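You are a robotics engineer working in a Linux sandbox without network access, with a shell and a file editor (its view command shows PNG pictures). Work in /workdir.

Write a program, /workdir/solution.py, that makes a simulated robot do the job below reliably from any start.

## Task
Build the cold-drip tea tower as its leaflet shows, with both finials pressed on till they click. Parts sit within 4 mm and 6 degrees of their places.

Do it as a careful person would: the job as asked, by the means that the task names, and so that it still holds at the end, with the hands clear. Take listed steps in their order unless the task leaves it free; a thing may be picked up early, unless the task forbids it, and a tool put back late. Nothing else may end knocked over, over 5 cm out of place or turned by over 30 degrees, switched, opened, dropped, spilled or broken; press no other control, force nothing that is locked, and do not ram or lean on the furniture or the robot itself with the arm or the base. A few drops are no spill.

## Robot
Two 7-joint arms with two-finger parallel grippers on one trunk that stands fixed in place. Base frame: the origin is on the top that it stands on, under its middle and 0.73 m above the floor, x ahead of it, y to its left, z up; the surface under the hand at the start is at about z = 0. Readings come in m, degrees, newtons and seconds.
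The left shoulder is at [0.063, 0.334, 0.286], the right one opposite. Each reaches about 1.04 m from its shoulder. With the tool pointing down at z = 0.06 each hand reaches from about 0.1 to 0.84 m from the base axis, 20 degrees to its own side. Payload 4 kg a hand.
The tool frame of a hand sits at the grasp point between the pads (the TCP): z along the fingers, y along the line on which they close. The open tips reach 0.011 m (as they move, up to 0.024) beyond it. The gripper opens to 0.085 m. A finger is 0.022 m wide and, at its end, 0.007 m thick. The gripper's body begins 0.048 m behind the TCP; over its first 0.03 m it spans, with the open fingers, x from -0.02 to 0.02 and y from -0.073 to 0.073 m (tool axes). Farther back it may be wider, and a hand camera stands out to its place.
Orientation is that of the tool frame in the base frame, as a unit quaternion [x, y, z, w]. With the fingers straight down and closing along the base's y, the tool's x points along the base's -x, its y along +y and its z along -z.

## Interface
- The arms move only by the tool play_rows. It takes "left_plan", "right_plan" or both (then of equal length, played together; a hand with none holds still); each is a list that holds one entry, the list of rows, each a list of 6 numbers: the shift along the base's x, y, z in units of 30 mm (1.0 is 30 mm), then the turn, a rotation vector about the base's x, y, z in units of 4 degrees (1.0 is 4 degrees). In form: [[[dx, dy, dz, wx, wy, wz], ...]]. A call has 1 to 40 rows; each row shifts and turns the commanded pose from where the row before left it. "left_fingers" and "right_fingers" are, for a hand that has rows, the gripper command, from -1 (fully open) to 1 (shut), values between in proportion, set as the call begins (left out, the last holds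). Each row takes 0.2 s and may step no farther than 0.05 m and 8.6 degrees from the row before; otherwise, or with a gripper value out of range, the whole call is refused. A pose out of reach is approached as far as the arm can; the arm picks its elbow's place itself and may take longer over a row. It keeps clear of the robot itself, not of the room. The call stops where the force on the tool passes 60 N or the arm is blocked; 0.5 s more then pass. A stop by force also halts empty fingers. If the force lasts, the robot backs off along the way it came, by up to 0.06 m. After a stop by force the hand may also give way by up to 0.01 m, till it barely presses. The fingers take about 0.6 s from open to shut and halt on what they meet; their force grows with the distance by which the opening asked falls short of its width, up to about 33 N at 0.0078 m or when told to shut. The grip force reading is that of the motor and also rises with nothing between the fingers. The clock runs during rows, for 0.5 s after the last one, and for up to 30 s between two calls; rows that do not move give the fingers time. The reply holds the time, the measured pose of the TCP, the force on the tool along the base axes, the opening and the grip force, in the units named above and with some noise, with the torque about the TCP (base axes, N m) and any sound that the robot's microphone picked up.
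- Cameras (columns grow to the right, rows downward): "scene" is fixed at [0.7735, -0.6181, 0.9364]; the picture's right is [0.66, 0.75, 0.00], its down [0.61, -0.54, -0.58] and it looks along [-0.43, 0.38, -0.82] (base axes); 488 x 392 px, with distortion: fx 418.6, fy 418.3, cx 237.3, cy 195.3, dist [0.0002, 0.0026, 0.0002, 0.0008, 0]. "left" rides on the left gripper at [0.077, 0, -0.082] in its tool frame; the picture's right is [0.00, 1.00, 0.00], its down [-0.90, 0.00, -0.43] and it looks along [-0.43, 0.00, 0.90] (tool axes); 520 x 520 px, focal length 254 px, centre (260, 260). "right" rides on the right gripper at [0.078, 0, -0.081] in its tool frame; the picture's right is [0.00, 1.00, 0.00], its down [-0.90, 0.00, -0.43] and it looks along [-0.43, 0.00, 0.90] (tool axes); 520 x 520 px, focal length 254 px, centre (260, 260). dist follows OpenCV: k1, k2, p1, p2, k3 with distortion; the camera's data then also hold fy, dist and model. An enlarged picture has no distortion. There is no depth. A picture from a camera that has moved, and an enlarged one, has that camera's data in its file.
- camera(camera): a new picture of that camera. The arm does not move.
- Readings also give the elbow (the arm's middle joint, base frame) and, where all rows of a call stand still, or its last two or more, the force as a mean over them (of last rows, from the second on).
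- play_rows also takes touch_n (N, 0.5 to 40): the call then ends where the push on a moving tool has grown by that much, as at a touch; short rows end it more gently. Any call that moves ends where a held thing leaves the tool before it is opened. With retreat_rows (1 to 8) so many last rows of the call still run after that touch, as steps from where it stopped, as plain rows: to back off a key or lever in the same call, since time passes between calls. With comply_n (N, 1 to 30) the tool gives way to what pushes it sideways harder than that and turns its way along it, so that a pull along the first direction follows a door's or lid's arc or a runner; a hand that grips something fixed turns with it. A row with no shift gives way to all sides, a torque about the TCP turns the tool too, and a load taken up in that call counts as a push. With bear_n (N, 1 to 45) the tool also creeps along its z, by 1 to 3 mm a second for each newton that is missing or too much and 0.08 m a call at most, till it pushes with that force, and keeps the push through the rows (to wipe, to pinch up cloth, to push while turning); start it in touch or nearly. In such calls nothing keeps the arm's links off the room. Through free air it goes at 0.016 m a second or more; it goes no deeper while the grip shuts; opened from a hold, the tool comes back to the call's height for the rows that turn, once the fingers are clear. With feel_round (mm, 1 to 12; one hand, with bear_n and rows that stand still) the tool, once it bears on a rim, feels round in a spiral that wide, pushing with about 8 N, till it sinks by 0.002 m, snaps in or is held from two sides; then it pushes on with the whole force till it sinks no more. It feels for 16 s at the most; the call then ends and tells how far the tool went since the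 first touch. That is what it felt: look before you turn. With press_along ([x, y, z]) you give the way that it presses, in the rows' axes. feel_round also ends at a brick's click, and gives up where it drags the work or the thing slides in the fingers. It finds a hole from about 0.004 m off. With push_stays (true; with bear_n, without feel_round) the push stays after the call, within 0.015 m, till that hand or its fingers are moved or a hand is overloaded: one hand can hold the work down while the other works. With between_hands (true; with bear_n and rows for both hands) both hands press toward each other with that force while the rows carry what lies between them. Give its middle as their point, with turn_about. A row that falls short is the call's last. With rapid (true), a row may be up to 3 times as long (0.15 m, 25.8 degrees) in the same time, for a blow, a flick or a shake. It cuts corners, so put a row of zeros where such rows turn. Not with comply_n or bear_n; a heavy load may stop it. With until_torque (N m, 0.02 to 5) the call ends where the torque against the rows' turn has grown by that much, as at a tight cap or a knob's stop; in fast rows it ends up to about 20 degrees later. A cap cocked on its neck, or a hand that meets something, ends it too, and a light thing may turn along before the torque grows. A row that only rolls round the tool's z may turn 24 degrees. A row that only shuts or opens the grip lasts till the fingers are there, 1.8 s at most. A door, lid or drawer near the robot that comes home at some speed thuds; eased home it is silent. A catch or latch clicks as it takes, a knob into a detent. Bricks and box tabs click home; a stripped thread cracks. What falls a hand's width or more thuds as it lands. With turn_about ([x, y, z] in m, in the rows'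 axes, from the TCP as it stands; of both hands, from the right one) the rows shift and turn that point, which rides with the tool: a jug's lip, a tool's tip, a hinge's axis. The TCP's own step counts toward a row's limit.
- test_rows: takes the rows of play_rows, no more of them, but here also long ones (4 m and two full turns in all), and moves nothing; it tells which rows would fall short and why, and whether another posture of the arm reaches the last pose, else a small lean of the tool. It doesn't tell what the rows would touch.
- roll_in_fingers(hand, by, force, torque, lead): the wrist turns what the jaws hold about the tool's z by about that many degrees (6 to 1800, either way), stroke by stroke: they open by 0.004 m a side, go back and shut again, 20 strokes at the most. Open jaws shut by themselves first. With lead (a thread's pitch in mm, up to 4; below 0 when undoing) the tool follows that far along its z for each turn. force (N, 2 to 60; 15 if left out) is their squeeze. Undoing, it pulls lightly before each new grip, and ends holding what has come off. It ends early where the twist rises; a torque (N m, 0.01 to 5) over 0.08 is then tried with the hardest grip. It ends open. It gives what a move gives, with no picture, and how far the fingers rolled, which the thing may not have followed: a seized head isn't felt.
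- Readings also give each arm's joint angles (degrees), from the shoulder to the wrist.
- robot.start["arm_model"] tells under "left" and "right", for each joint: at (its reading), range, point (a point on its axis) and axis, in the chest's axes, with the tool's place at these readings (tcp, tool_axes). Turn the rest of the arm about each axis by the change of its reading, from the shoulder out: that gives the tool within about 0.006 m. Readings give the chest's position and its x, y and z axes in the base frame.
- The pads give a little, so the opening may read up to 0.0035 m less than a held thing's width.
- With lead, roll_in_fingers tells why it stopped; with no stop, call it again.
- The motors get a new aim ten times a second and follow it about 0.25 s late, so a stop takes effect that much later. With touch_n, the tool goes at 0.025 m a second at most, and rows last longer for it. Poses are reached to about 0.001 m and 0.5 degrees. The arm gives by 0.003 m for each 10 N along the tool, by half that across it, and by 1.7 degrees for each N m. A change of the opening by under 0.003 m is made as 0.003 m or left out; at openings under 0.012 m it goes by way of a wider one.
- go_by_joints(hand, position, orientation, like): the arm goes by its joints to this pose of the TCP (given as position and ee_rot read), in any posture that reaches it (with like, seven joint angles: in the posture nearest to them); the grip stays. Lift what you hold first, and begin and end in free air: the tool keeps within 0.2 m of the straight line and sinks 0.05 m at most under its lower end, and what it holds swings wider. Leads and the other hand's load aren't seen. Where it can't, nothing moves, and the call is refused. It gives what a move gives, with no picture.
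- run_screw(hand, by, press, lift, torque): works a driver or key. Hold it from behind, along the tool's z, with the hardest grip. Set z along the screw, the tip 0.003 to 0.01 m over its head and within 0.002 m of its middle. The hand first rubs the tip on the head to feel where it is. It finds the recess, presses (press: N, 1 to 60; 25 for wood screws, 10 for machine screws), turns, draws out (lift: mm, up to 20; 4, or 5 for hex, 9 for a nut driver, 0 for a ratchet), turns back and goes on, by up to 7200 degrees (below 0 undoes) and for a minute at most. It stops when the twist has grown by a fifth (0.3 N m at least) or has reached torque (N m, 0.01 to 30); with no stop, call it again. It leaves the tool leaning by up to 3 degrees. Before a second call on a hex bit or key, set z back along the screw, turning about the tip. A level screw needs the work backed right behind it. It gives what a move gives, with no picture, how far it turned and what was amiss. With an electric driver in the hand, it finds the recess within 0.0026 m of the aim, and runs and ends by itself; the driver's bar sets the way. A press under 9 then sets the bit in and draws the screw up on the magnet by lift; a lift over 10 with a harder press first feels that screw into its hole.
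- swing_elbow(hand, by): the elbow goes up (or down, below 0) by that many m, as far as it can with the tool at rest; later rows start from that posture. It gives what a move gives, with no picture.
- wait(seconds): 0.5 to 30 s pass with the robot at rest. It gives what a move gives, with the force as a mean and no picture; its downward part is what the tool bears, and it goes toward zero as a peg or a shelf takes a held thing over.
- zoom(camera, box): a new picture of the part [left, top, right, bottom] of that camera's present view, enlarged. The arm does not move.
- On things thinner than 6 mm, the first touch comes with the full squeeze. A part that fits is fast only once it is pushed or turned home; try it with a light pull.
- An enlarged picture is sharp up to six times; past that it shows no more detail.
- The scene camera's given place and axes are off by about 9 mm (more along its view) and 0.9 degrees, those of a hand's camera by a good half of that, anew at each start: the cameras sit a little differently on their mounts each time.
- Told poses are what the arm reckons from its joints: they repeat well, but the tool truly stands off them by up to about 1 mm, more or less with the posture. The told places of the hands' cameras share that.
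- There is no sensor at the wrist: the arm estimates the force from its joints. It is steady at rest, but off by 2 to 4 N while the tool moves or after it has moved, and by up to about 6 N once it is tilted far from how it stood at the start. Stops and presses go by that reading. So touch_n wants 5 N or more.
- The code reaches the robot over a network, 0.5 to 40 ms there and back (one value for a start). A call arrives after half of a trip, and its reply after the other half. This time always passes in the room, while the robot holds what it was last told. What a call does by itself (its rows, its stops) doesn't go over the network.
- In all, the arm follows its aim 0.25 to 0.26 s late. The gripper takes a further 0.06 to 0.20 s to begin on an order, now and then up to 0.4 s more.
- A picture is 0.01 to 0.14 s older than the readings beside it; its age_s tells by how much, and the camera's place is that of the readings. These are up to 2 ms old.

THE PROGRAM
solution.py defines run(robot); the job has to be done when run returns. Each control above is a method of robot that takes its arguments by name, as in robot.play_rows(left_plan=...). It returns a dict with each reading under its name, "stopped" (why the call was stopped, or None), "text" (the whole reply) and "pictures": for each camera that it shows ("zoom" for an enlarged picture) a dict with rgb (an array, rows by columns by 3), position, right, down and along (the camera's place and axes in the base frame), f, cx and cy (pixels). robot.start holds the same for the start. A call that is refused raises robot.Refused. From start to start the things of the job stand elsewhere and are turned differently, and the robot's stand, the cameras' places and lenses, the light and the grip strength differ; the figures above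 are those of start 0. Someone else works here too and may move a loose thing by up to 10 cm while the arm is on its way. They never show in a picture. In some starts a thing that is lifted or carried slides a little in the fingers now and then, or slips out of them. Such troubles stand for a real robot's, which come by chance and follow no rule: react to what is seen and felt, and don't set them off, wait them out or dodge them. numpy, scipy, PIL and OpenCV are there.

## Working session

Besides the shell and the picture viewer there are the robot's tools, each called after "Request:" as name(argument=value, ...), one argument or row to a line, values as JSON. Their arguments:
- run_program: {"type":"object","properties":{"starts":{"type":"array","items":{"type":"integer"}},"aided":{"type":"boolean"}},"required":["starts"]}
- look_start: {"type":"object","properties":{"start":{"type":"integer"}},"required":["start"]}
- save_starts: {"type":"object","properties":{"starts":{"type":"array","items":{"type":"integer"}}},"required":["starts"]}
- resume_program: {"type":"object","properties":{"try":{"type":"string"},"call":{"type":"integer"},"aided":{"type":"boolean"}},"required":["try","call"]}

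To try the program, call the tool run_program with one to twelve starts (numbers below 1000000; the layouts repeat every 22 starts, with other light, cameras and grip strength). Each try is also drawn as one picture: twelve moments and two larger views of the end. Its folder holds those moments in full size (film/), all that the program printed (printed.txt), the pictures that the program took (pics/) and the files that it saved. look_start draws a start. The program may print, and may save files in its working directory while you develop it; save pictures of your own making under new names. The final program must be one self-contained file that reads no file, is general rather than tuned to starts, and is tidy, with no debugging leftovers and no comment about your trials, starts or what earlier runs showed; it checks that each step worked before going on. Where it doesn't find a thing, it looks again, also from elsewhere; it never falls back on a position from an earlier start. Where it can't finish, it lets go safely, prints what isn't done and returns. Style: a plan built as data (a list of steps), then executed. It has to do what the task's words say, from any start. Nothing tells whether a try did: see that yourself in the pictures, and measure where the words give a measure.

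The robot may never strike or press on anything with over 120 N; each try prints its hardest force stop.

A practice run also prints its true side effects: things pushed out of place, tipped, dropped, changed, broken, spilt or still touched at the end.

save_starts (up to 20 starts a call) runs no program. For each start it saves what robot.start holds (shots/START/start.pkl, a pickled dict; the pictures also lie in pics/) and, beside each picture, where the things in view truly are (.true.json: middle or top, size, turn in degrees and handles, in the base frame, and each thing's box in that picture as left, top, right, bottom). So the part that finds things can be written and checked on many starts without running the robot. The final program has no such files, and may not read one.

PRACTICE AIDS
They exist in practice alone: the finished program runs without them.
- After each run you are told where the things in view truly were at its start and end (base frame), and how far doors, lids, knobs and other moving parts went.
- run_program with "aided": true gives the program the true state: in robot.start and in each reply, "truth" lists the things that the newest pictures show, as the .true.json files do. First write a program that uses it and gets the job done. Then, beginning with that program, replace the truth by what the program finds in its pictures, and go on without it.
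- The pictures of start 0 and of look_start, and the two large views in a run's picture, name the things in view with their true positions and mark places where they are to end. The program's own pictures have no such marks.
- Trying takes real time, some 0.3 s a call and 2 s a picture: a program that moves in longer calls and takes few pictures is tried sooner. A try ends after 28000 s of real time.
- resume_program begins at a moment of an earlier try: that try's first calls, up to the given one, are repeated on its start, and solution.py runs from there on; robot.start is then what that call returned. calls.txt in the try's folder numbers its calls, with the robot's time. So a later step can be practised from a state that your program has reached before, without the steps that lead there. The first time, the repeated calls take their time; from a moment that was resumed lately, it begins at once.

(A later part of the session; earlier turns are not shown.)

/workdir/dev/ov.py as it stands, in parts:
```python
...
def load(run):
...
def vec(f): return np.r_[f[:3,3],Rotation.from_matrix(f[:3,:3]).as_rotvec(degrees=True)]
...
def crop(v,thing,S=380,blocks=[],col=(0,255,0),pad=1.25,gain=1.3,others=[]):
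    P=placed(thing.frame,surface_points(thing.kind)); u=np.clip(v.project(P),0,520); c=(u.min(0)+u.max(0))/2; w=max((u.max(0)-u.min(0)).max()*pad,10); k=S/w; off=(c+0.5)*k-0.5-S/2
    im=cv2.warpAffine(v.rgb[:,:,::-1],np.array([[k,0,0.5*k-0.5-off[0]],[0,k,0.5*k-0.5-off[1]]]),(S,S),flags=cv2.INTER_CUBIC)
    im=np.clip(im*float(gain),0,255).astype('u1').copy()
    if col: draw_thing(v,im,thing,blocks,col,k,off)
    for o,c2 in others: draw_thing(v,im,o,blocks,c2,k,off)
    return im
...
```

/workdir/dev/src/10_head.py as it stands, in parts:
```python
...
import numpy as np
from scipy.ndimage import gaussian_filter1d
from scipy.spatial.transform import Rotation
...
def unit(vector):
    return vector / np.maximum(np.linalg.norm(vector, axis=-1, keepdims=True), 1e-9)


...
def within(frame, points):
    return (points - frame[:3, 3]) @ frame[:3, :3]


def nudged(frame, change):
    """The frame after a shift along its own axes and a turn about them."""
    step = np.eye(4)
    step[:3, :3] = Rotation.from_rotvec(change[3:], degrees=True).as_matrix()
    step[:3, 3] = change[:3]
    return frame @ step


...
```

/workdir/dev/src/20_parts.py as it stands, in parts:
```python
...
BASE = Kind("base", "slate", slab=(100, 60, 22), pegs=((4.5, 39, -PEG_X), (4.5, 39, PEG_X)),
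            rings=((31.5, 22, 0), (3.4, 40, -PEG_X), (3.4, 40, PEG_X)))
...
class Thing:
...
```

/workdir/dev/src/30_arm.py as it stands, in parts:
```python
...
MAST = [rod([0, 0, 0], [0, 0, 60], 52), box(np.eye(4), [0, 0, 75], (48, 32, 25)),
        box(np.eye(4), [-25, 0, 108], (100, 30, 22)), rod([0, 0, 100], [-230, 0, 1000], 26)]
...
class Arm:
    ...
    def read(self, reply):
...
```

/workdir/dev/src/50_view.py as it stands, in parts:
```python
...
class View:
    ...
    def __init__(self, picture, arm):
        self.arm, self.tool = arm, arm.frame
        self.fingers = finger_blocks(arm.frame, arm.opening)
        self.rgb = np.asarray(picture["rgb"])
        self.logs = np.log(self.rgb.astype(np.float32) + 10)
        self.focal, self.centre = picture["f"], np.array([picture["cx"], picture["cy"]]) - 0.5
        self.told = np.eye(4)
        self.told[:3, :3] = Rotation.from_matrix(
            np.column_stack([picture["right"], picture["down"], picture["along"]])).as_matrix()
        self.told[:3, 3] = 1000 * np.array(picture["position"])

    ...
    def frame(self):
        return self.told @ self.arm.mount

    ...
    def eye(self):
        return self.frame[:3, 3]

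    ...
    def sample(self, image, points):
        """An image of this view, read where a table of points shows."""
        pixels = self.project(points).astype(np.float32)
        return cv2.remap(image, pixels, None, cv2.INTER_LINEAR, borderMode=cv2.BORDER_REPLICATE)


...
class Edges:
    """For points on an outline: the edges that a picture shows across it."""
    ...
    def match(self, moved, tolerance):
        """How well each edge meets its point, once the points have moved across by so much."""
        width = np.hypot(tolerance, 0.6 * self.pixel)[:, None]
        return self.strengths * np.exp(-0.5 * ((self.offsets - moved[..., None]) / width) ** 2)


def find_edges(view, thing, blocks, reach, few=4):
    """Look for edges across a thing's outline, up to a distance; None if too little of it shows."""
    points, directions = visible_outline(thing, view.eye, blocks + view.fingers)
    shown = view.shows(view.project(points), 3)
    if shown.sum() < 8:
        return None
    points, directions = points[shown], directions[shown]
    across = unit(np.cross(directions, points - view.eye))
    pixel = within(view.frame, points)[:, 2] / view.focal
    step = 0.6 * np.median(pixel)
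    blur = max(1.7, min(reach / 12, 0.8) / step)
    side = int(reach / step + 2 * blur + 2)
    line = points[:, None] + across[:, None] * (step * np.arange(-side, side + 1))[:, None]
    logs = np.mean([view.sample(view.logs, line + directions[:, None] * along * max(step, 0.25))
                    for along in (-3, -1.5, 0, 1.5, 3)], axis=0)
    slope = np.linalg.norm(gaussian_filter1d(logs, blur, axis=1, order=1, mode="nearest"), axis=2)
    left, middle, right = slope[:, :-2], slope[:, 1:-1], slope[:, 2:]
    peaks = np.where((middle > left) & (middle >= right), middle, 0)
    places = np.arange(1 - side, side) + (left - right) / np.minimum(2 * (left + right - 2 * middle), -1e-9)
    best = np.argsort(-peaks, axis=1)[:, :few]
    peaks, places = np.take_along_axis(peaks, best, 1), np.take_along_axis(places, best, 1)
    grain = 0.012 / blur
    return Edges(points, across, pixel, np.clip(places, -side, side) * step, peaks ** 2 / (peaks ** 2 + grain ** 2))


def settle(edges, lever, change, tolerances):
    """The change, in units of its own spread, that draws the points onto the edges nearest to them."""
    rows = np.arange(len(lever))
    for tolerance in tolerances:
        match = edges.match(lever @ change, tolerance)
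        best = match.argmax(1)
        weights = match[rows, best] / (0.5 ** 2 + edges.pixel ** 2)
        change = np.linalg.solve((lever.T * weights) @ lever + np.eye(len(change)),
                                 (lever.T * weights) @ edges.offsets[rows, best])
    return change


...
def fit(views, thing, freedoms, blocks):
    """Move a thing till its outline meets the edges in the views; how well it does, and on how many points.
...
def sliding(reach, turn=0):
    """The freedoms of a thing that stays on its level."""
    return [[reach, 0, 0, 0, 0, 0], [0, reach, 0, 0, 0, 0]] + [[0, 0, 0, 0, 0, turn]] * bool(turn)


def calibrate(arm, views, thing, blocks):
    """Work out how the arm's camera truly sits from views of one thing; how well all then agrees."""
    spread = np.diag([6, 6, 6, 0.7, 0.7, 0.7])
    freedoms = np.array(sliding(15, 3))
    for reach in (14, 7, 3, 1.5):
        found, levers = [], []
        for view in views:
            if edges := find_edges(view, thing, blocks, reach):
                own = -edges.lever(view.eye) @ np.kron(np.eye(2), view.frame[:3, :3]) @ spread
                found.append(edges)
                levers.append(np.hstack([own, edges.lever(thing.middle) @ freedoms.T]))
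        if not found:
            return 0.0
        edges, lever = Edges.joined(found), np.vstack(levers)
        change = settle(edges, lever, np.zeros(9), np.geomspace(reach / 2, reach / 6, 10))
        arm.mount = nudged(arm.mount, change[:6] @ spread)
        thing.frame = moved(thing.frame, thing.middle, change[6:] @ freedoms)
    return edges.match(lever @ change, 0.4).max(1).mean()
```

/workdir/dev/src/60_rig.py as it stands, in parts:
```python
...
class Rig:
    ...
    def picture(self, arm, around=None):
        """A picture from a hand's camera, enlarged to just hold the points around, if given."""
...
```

View /workdir/dev/a.png

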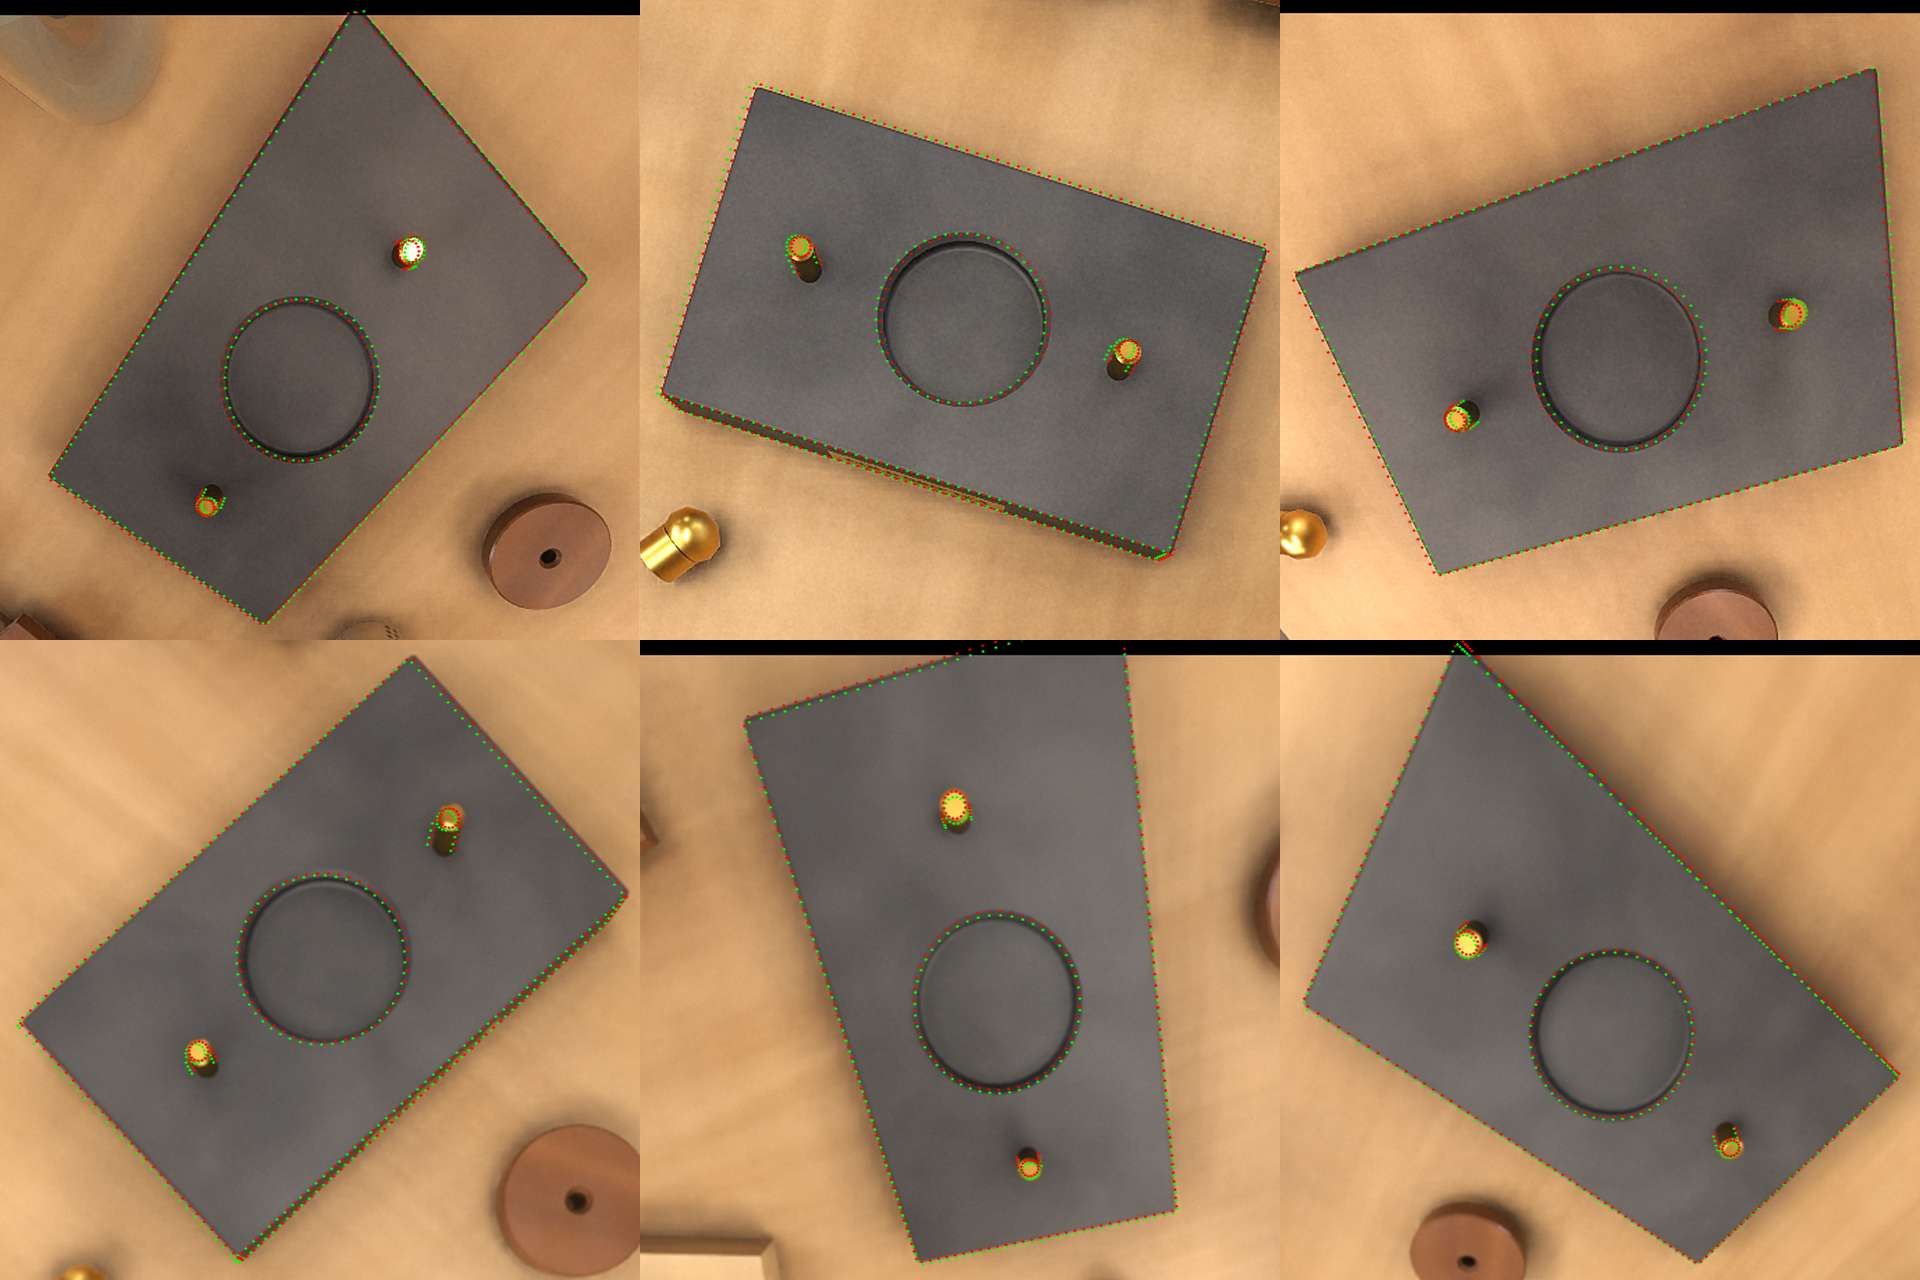

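```bash
cd /workdir/dev; python - <<'E'
p='src/50_view.py'; s=open(p).read()
s=s.replace('''        self.rgb = np.asarray(picture["rgb"])
        self.logs = np.log(self.rgb.astype(np.float32) + 10)
''','''        self.rgb = np.asarray(picture["rgb"], np.float32)
''')
a=s.index("    logs = np.mean([view.sample"); b=s.index("def settle(")
s=s[:a]+'''    colours = np.mean([view.sample(view.rgb, line + directions[:, None] * along * max(step, 0.25))
                       for along in (-3, -1.5, 0, 1.5, 3)], axis=0)
    slope = np.linalg.norm(gaussian_filter1d(colours, blur, axis=1, order=1, mode="nearest"), axis=2)
    left, middle, right = slope[:, :-2], slope[:, 1:-1], slope[:, 2:]
    places = np.arange(1 - side, side) + (left - right) / np.minimum(2 * (left + right - 2 * middle), -1e-9)
    grain = (0.4 + 0.008 * colours.mean(2)[:, 1:-1]) / blur * 1.5
    rival = maximum_filter1d(middle, 2 * int(3.5 * blur) + 1, axis=1) + 1e-6
    strengths = (middle > left) * (middle >= right) * middle ** 2 / (middle ** 2 + grain ** 2) * np.sqrt(middle / rival)
    best = np.argsort(-strengths, axis=1)[:, :few]
    return Edges(points, across, pixel, np.take_along_axis(np.clip(places, -side, side), best, 1) * step,
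                 np.take_along_axis(strengths, best, 1))


'''+s[b:]
s=s.replace("for reach in (14, 7, 3, 1.5):","for reach in (16, 9, 5, 3, 2):")
open(p,'w').write(s)
p='src/10_head.py'; s=open(p).read()
s=s.replace("import gaussian_filter1d","import gaussian_filter1d, maximum_filter1d")
open(p,'w').write(s)
E
cat > dims.py <<'E'
from ov import *
def group_stats(samples):
    """samples: list of (thing, Edges) -> per edge group dr,dz"""
    G={}
    for th,e in samples:
        k=th.kind; L=within(th.frame,e.points); A=e.across@th.frame[:3,:3]
        m=e.match(np.zeros(len(L)),0.7); j=m.argmax(1); o=e.offsets[np.arange(len(L)),j]; w=m.max(1); m2=e.match(np.zeros(len(L)),0.4).max(1)
        for p,a,oo,ww,w2 in zip(L,A,o,w,m2):
            key=None
            for r,*pl in k.rings:
                x=pl[1] if len(pl)>1 else 0
                if abs(p[2]-pl[0])<1e-3 and abs(np.hypot(p[0]-x,p[1])-r)<1e-3: key=('ring',r,pl[0]); n=unit(np.array([p[0]-x,p[1],0]))
            if key is None and k.slab and (abs(abs(p[0])-k.slab[0])<1e-3 or abs(abs(p[1])-k.slab[1])<1e-3):
                ex,ey=abs(abs(p[0])-k.slab[0])<1e-3,abs(abs(p[1])-k.slab[1])<1e-3
                n=unit(np.array([np.sign(p[0])*ex,np.sign(p[1])*ey,0.])); key=('slab','corner' if ex and ey else 'end' if ex else 'side',round(p[2]) if not(ex and ey) else 0)
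            if key is None:
                x=min([0]*(not k.slab)+[g[2] for g in k.pegs],key=lambda x:abs(p[0]-x)); n=unit(np.array([p[0]-x,p[1],0]))
                key=('sil',[i for i,(a_,b_) in enumerate(itertools.pairwise(k.profile)) if a_[1]<p[2]<b_[1]][:1].__repr__(),0)
            G.setdefault((k.name,)+key,[]).append((a@n,a[2],oo,ww,w2))
    for key in sorted(G,key=str):
        g=np.array(G[key]); W=g[:,3]; X=g[:,:2]
        sol=np.linalg.solve((X.T*W)@X+np.eye(2)*2,(X.T*W)@g[:,2]); res=g[:,2]-X@sol
        print(key,'n',len(g),'dr %.2f dz %.2f'%tuple(sol),'rms %.2f'%np.sqrt((W*res**2).sum()/W.sum()),'match %.2f'%g[:,4].mean())
if __name__=='__main__':
  S=[];E=[]
  for s in range(22,33):
    st,arms,views,things,T=load(f'015_start{s}')
    tb=[t for t in things if t.kind is BASE][0]
    for h,a in arms.items():
        b=Thing(BASE,nudged(tb.frame,np.array([4,-4,0,0,0,2.])))
        vs=[v for v in views if v.arm is a and (v.phase=='survey' or v.zoom)]
        q=calibrate(a,vs,b,MAST); per=[]
        for v in vs:
            if v.zoom:
                c=Thing(BASE,b.frame.copy()); fit([v],c,sliding(2,1),[]); per.append(np.linalg.norm(c.foot-b.foot))
                S.append((c,find_edges(v,c,[],2)))
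        print(s,h[0],'q %.2f'%q,vec(a.mount),'base err',vec(np.linalg.inv(tb.frame)@b.frame)[[0,1,5]],'per-view',np.round(per,1))
  group_stats(S)
E
sed -i 's/cv2.warpAffine(v.rgb\[:,:,::-1\]/cv2.warpAffine(v.rgb[:,:,::-1].astype("u1")/' ov.py; python dims.py
```

```text
22 l q 0.72 [ 5.69 -3.48 -0.77 -0.14  0.2  -0.15] base err [0.94 0.22 0.01] per-view [0.3 0.7 0.3 0.2 0.5]
22 r q 0.66 [ 0.61  8.79  1.35  0.09  0.33 -0.7 ] base err [ 0.47 -1.4   0.28] per-view [0.1 0.7 0.8 0.4 0.6]
23 l q 0.70 [ -0.42   5.45 -10.79   0.19  -0.27   0.04] base err [ 1.23  1.53 -0.53] per-view [0.  0.1 0.5 0.4 0.1]
23 r q 0.71 [ 0.19 -2.19 13.15  0.02 -0.28 -0.09] base err [ 0.72 -0.8  -0.46] per-view [0.4 0.5 0.1 0.4 0. ]
24 l q 0.74 [-0.15 -3.84 -3.78  0.14  0.67 -0.03] base err [-0.53  0.99 -0.09] per-view [0.3 0.4 0.6 0.3 0.9]
24 r q 0.72 [ 1.49  1.06 -3.78 -0.83  0.29  0.26] base err [ 0.35 -1.03 -0.14] per-view [0.1 0.4 0.4 0.5 0.3]
25 l q 0.74 [-4.24 -7.43  5.33  0.3   0.32 -0.15] base err [-1.69 -0.38 -0.22] per-view [0.5 0.3 0.2 0.1 0.2]
25 r q 0.72 [ 0.82 -3.19 -3.4   0.08  0.02 -0.11] base err [-0.14 -0.06 -0.3 ] per-view [0.3 0.1 0.2 0.3 0.6]
26 l q 0.71 [ 2.27  1.08 10.94  0.05 -0.25 -0.45] base err [1.14 0.96 0.2 ] per-view [0.4 0.3 0.2 0.2 0.2]
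26 r q 0.71 [-3.55  1.98 -1.03  0.03  0.04 -0.57] base err [ 0.39 -0.56  0.11] per-view [0.6 0.1 0.2 0.3 0.2]
27 l q 0.73 [ -2.17  -0.44 -12.18  -0.22  -0.6    0.28] base err [ 1.56 -0.95  0.07] per-view [0.2 0.4 0.3 0.6 0.1]
27 r q 0.69 [-4.27 -3.33  5.67 -0.51  0.29 -0.03] base err [-0.67 -0.35 -0.04] per-view [0.2 0.4 0.4 0.5 0.4]
28 l q 0.76 [  0.7    3.01 -11.25   0.4    0.44  -0.21] base err [-0.34  2.08 -0.13] per-view [0.5 0.5 0.  0.2 0.2]
28 r q 0.71 [ 0.16 -2.14 -3.56  0.13  0.68 -0.03] base err [-0.3  -0.77 -0.  ] per-view [0.2 0.8 0.2 0.5 0.2]
29 l q 0.71 [-2.27 -0.96  4.16 -0.06  0.19  0.17] base err [ 1.46 -1.48  0.01] per-view [0.1 0.2 0.1 0.1 0.3]
29 r q 0.76 [ 2.35 -5.1  -0.85  0.6   0.16 -0.44] base err [0.58 0.43 0.21] per-view [0.1 0.4 0.4 0.4 0.2]
30 l q 0.73 [ 4.75 -1.78 -6.43  0.11 -0.82  0.11] base err [ 0.61  0.88 -0.24] per-view [0.1 0.5 0.6 0.4 0.4]
30 r q 0.74 [  0.39   1.04 -11.65  -0.28  -0.12  -0.6 ] base err [-1.48 -0.57 -0.26] per-view [0.5 1.7 0.4 0.1 0.3]
31 l q 0.71 [ 7.54  0.63  3.38 -0.19  0.4  -0.27] base err [2.36 0.73 0.06] per-view [0.5 0.3 0.3 0.3 0.4]
31 r q 0.76 [ 1.35  0.23 -2.26 -0.15  0.48 -0.32] base err [ 0.86 -1.05  0.01] per-view [0.4 0.1 0.2 0.3 0.2]
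32 l q 0.60 [-0.62 10.12 -2.2   0.02  0.4   0.06] base err [ 1.01 -1.69  0.53] per-view [0.2 1.  0.4 0.3 0.9]
32 r q 0.74 [-1.99  3.79  4.41 -0.04  0.68 -0.11] base err [-0.17  0.96  0.17] per-view [0.1 0.8 0.6 0.7 0.1]
('base', 'ring', 3.4, 40) n 3520 dr 0.15 dz 0.46 rms 0.43 match 0.63
('base', 'ring', 31.5, 22) n 5390 dr 0.48 dz 0.23 rms 0.64 match 0.29
('base', 'sil', '[]', 0) n 1760 dr -0.27 dz 0.00 rms 0.45 match 0.49
('base', 'slab', 'corner', 0) n 469 dr -0.24 dz 0.00 rms 0.26 match 0.78
('base', 'slab', 'end', 0) n 440 dr -0.03 dz -0.89 rms 0.15 match 0.91
('base', 'slab', 'end', 22) n 6387 dr -0.09 dz 0.02 rms 0.19 match 0.92
('base', 'slab', 'side', 0) n 1342 dr -0.10 dz -0.28 rms 0.22 match 0.88
('base', 'slab', 'side', 22) n 10923 dr -0.00 dz -0.23 rms 0.19 match 0.92
```

```bash
cd /workdir; ls; ls dev dev/src; wc -l dev/src/*.py; cat dev/src/10_head.py dev/src/20_parts.py
```

```text
dev
pics
runs
shots
solution.py
start0
dev:
a.png
b.png
ba.py
dims.py
elev.py
kin0.py
layouts.py
lib0.py
lib1.py
m2.py
mont.py
mont0.png
mont1.png
ortho.py
ortho2.py
ov.py
plan.py
rec.py
src
survey_tail.py
t1.py
tile.py
truth.txt

dev/src:
10_head.py
20_parts.py
30_arm.py
40_bench.py
50_view.py
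60_rig.py
  121 dev/src/10_head.py
  132 dev/src/20_parts.py
  202 dev/src/30_arm.py
  191 dev/src/40_bench.py
  192 dev/src/50_view.py
   65 dev/src/60_rig.py
  903 total
"""Build the cold-drip tea tower with two arms and their hand cameras.

The job is the list PLAN, which follows the leaflet. Every part is found in the
hand cameras' pictures, picked by whichever hand suits it, measured in the
fingers, lowered onto its seat by feel and then checked by eye.

Lengths are in millimetres and angles in degrees. A frame is a 4 x 4 matrix in the
base frame. A hand pose is [x, y, z, heading, tilt]: the fingers close along a level
line, the hand's camera lies towards the heading, and a positive tilt leans the
wrist that way.
"""
import itertools
from dataclasses import dataclass, field

import cv2
import numpy as np
from scipy.ndimage import gaussian_filter1d, maximum_filter1d
from scipy.spatial.transform import Rotation
from scipy.stats import qmc


class Setback(Exception):
    """A move or a check did not go as it should."""


# ---------------------------------------------------------------- geometry

UP = np.array([0.0, 0.0, 1.0])


def wrap(angle):
    return (angle + 180) % 360 - 180


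def level(heading):
    """The level unit vectors with these headings."""
    a = np.radians(heading)
    return np.stack([np.cos(a), np.sin(a), np.zeros_like(a)], -1)


def heading_of(vector):
    return np.degrees(np.arctan2(vector[..., 1], vector[..., 0]))


def unit(vector):
    return vector / np.maximum(np.linalg.norm(vector, axis=-1, keepdims=True), 1e-9)


def frame_at(origin, heading=0.0, lean=0.0):
    """A frame whose x axis has this heading and whose z axis leans towards it."""
    frame = np.eye(4)
    frame[:3, :3] = Rotation.from_euler("ZY", [heading, lean], degrees=True).as_matrix()
    frame[:3, 3] = origin
    return frame


def placed(frame, points):
    return np.asarray(points, float) @ frame[:3, :3].T + frame[:3, 3]


def within(frame, points):
    return (points - frame[:3, 3]) @ frame[:3, :3]


def nudged(frame, change):
    """The frame after a shift along its own axes and a turn about them."""
    step = np.eye(4)
    step[:3, :3] = Rotation.from_rotvec(change[3:], degrees=True).as_matrix()
    step[:3, 3] = change[:3]
    return frame @ step


def angle_between(a, b):
    return np.degrees(np.arccos(np.clip(np.dot(a, b), -1, 1)))


def circle(radius, z, x=0.0, count=24):
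    return level(np.arange(count) * 360 / count) * radius + [x, 0, z]


@dataclass
class Block:
    """A box, or a cylinder along z, about the origin of its frame."""
    frame: np.ndarray
    half: tuple
    round: bool = False

    def distance(self, points):
        """How far each point is from the block; negative inside."""
        local = within(self.frame, points)
        x, y, z = np.moveaxis(np.abs(local) - self.half, -1, 0)
        if self.round:
            side = np.hypot(local[..., 0], local[..., 1]) - self.half[0]
        else:
            side = np.hypot(np.maximum(x, 0), np.maximum(y, 0)) + np.minimum(np.maximum(x, y), 0)
        return np.hypot(np.maximum(side, 0), np.maximum(z, 0)) + np.minimum(np.maximum(side, z), 0)

    def hides(self, eye, points, margin=0.0):
        """Whether the block, grown by a margin, stands between the eye and each point."""
        start, half = within(self.frame, eye), np.add(self.half, margin)
        ray = within(self.frame, points) - start + 1e-9
        enter, leave = (-np.sign(ray) * half - start) / ray, (np.sign(ray) * half - start) / ray
        enter, leave = enter.max(-1), leave.min(-1)
        if self.round:
            flat = (ray[..., :2] ** 2).sum(-1)
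            nearest = -ray[..., :2] @ start[:2] / flat
            chord = np.sqrt(np.maximum(nearest ** 2 + (half[0] ** 2 - start[:2] @ start[:2]) / flat, 0))
            enter, leave = np.maximum(enter, nearest - chord), np.minimum(leave, nearest + chord)
        return np.maximum(enter, 0) < np.minimum(leave, 1)


def box(frame, middle, half):
    return Block(frame @ frame_at(middle), half)


def rod(a, b, radius):
    """The block of a round rod from a to b."""
    a, b = np.array(a, float), np.array(b, float)
    frame = frame_at((a + b) / 2, heading_of(b - a), angle_between(unit(b - a), UP))
    return Block(frame, (radius, radius, np.linalg.norm(b - a) / 2), True)


# ---------------------------------------------------------------- the parts and the plan

@dataclass(frozen=True)
class Kind:
    """The shape of a part about its foot, and how it is gripped and seated."""
    name: str
    tint: str                 # the look of its material
    profile: tuple = ()       # outline of a round part from the foot up: (radius, z)
    slab: tuple = ()          # half length, half width and height of a flat part
    rings: tuple = ()         # the circles that show on it: (radius, z) or (radius, z, x)
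    pegs: tuple = ()          # upright pegs: (radius, z of the top, x)
    width: float = 0          # between the fingers
    grip_low: float = 0       # the lowest z that the fingers may reach
    grip_lying: float = 0     # the z at which it is gripped when it lies on its side
    plunge: float = 0         # how far it sinks after it has met its seat
    count: int = 1

    @property
    def height(self):
        return max([tier[1] for tier in self.profile + self.pegs + self.rings] + list(self.slab[2:]))

    @property
    def radius(self):
        return np.hypot(*self.slab[:2]) if self.slab else max(r for r, _ in self.profile)


PEG_X = 60
BASE = Kind("base", "slate", slab=(100, 60, 22), pegs=((4.5, 39, -PEG_X), (4.5, 39, PEG_X)),
            rings=((31.5, 22, 0), (3.4, 40, -PEG_X), (3.4, 40, PEG_X)))
FLASK = Kind("flask", "glass", ((29, 0), (29, 50), (21, 67), (22.5, 80)),
             rings=((29, 0), (29, 50), (22.5, 80), (20.3, 80)), width=58, grip_low=32, grip_lying=35, plunge=6)
WALNUT = Kind("walnut column", "walnut", ((10, 0), (10, 95), (4.5, 95), (4.5, 120), (3.4, 121)),
              rings=((10, 0), (10, 95), (3.4, 121)), width=20, grip_low=66, grip_lying=78, plunge=18, count=2)
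SHELF = Kind("shelf", "walnut", slab=(78, 28, 10), rings=((20, 10), (6.4, 10, -PEG_X), (6.4, 10, PEG_X)),
             width=56, grip_low=-4, plunge=26, count=2)
BREW = Kind("brew glass", "glass", ((18, 0), (18, 14), (25, 14), (25, 64)),
            rings=((25, 14), (25, 64), (22.5, 64), (6, 19)), width=50, grip_low=32, grip_lying=45, plunge=14)
BASKET = Kind("leaf basket", "steel", ((21, 0), (21, 38), (26, 38), (26, 47)),
              rings=((21, 0), (26, 38), (26, 47), (18, 47)), width=52, grip_low=37, grip_lying=42, plunge=38)
BRASS = Kind("brass column", "brass", ((8, 0), (8, 85), (4.5, 85), (4.5, 105), (3.4, 106)),
             rings=((8, 0), (8, 85), (3.4, 106)), width=16, grip_low=56, grip_lying=68, plunge=16, count=2)
FINIAL = Kind("finial", "brass", ((9.5, 0), (9.5, 14), (11, 19), (9, 24.5), (3, 28)),
              rings=((9.5, 0), (9.5, 14)), width=22, grip_low=11, grip_lying=19, plunge=11, count=2)
WATER = Kind("water glass", "glass", ((18, 0), (18, 14), (29, 14), (29, 88)),
             rings=((29, 14), (29, 88), (26.5, 88), (9.5, 32), (7.5, 32)),
             width=58, grip_low=55, grip_lying=60, plunge=14)
LID = Kind("lid", "walnut", ((25, 0), (25, 6), (29, 6), (29, 18)), rings=((29, 6), (29, 18), (5, 18)),
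           width=58, grip_low=7, plunge=6)
NEEDLE = Kind("drip needle", "slate", ((2.5, 0), (2.5, 86), (9, 86), (9, 102)), rings=((9, 86), (9, 102)),
              width=18, grip_low=87, grip_lying=94, plunge=82)
RACK = Kind("column rack", "beech", slab=(102.5, 60, 22), pegs=((8, 65, 73),))
REST = Kind("shelf rest", "beech", slab=(55, 75, 6))


@dataclass(frozen=True)
class Step:
    """Seat a part at x along the base with its foot at z, or press it home there."""
    panel: int                # the leaflet's panel
    action: str
    kind: Kind
    x: float
    z: float

    def __str__(self):
        side = "" if self.x == 0 else " (first)" if self.x < 0 else " (second)"
        return f"panel {self.panel}: {self.action} the {self.kind.name}{side}"


PLAN = [
    Step(2, "seat", FLASK, 0, 16),
    Step(2, "seat", WALNUT, -PEG_X, 22),
    Step(2, "seat", WALNUT, PEG_X, 22),
    Step(3, "seat", SHELF, 0, 117),
    Step(4, "seat", BREW, 0, 113),
    Step(4, "seat", BASKET, 0, 139),
    Step(5, "seat", BRASS, -PEG_X, 127),
    Step(5, "seat", BRASS, PEG_X, 127),
    Step(6, "seat", SHELF, 0, 212),
    Step(6, "seat", FINIAL, -PEG_X, 224),
    Step(6, "press", FINIAL, -PEG_X, 222),
    Step(6, "seat", FINIAL, PEG_X, 224),
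    Step(6, "press", FINIAL, PEG_X, 222),
    Step(7, "seat", WATER, 0, 208),
    Step(8, "seat", LID, 0, 290),
    Step(8, "seat", NEEDLE, 0, 226),
]


@dataclass(eq=False)
class Thing:
    kind: Kind
    frame: np.ndarray

    @property
    def foot(self):
        return self.frame[:3, 3]

    @property
    def axis(self):
        return self.frame[:3, 2]

    @property
    def middle(self):
        return self.foot + self.axis * self.kind.height / 2

    @property
    def upright(self):
        return self.axis[2] > 0.9

    def blocks(self, fit=max):
        """Blocks that hold the thing, or with fit=min, blocks that lie inside it."""
        kind, blocks = self.kind, []
        if kind.slab:
            length, width, height = kind.slab
            blocks.append(Block(self.frame @ frame_at([0, 0, height / 2]), (length, width, height / 2)))
        tiers = [(fit(r0, r1), z0, z1, 0) for (r0, z0), (r1, z1) in itertools.pairwise(kind.profile) if z1 > z0]
        for radius, low, high, x in tiers + [(r, 0, top, x) for r, top, x in kind.pegs]:
            middle = self.frame @ frame_at([x, 0, (low + high) / 2])
            blocks.append(Block(middle, (radius, radius, (high - low) / 2), True))
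        return blocks


def surface_points(kind):
    """Points spread over the outside of a part, in its own frame."""
    if kind.slab:
        length, width, height = kind.slab
        return np.array(list(itertools.product(np.linspace(-length, length, 9), (-width, 0, width), (0, height))))
    return np.vstack([circle(r0 + (r1 - r0) * t, z0 + (z1 - z0) * t, count=8)
                      for (r0, z0), (r1, z1) in itertools.pairwise(kind.profile)
                      for t in np.linspace(0, 1, 2 + int((z1 - z0) // 25))])
```

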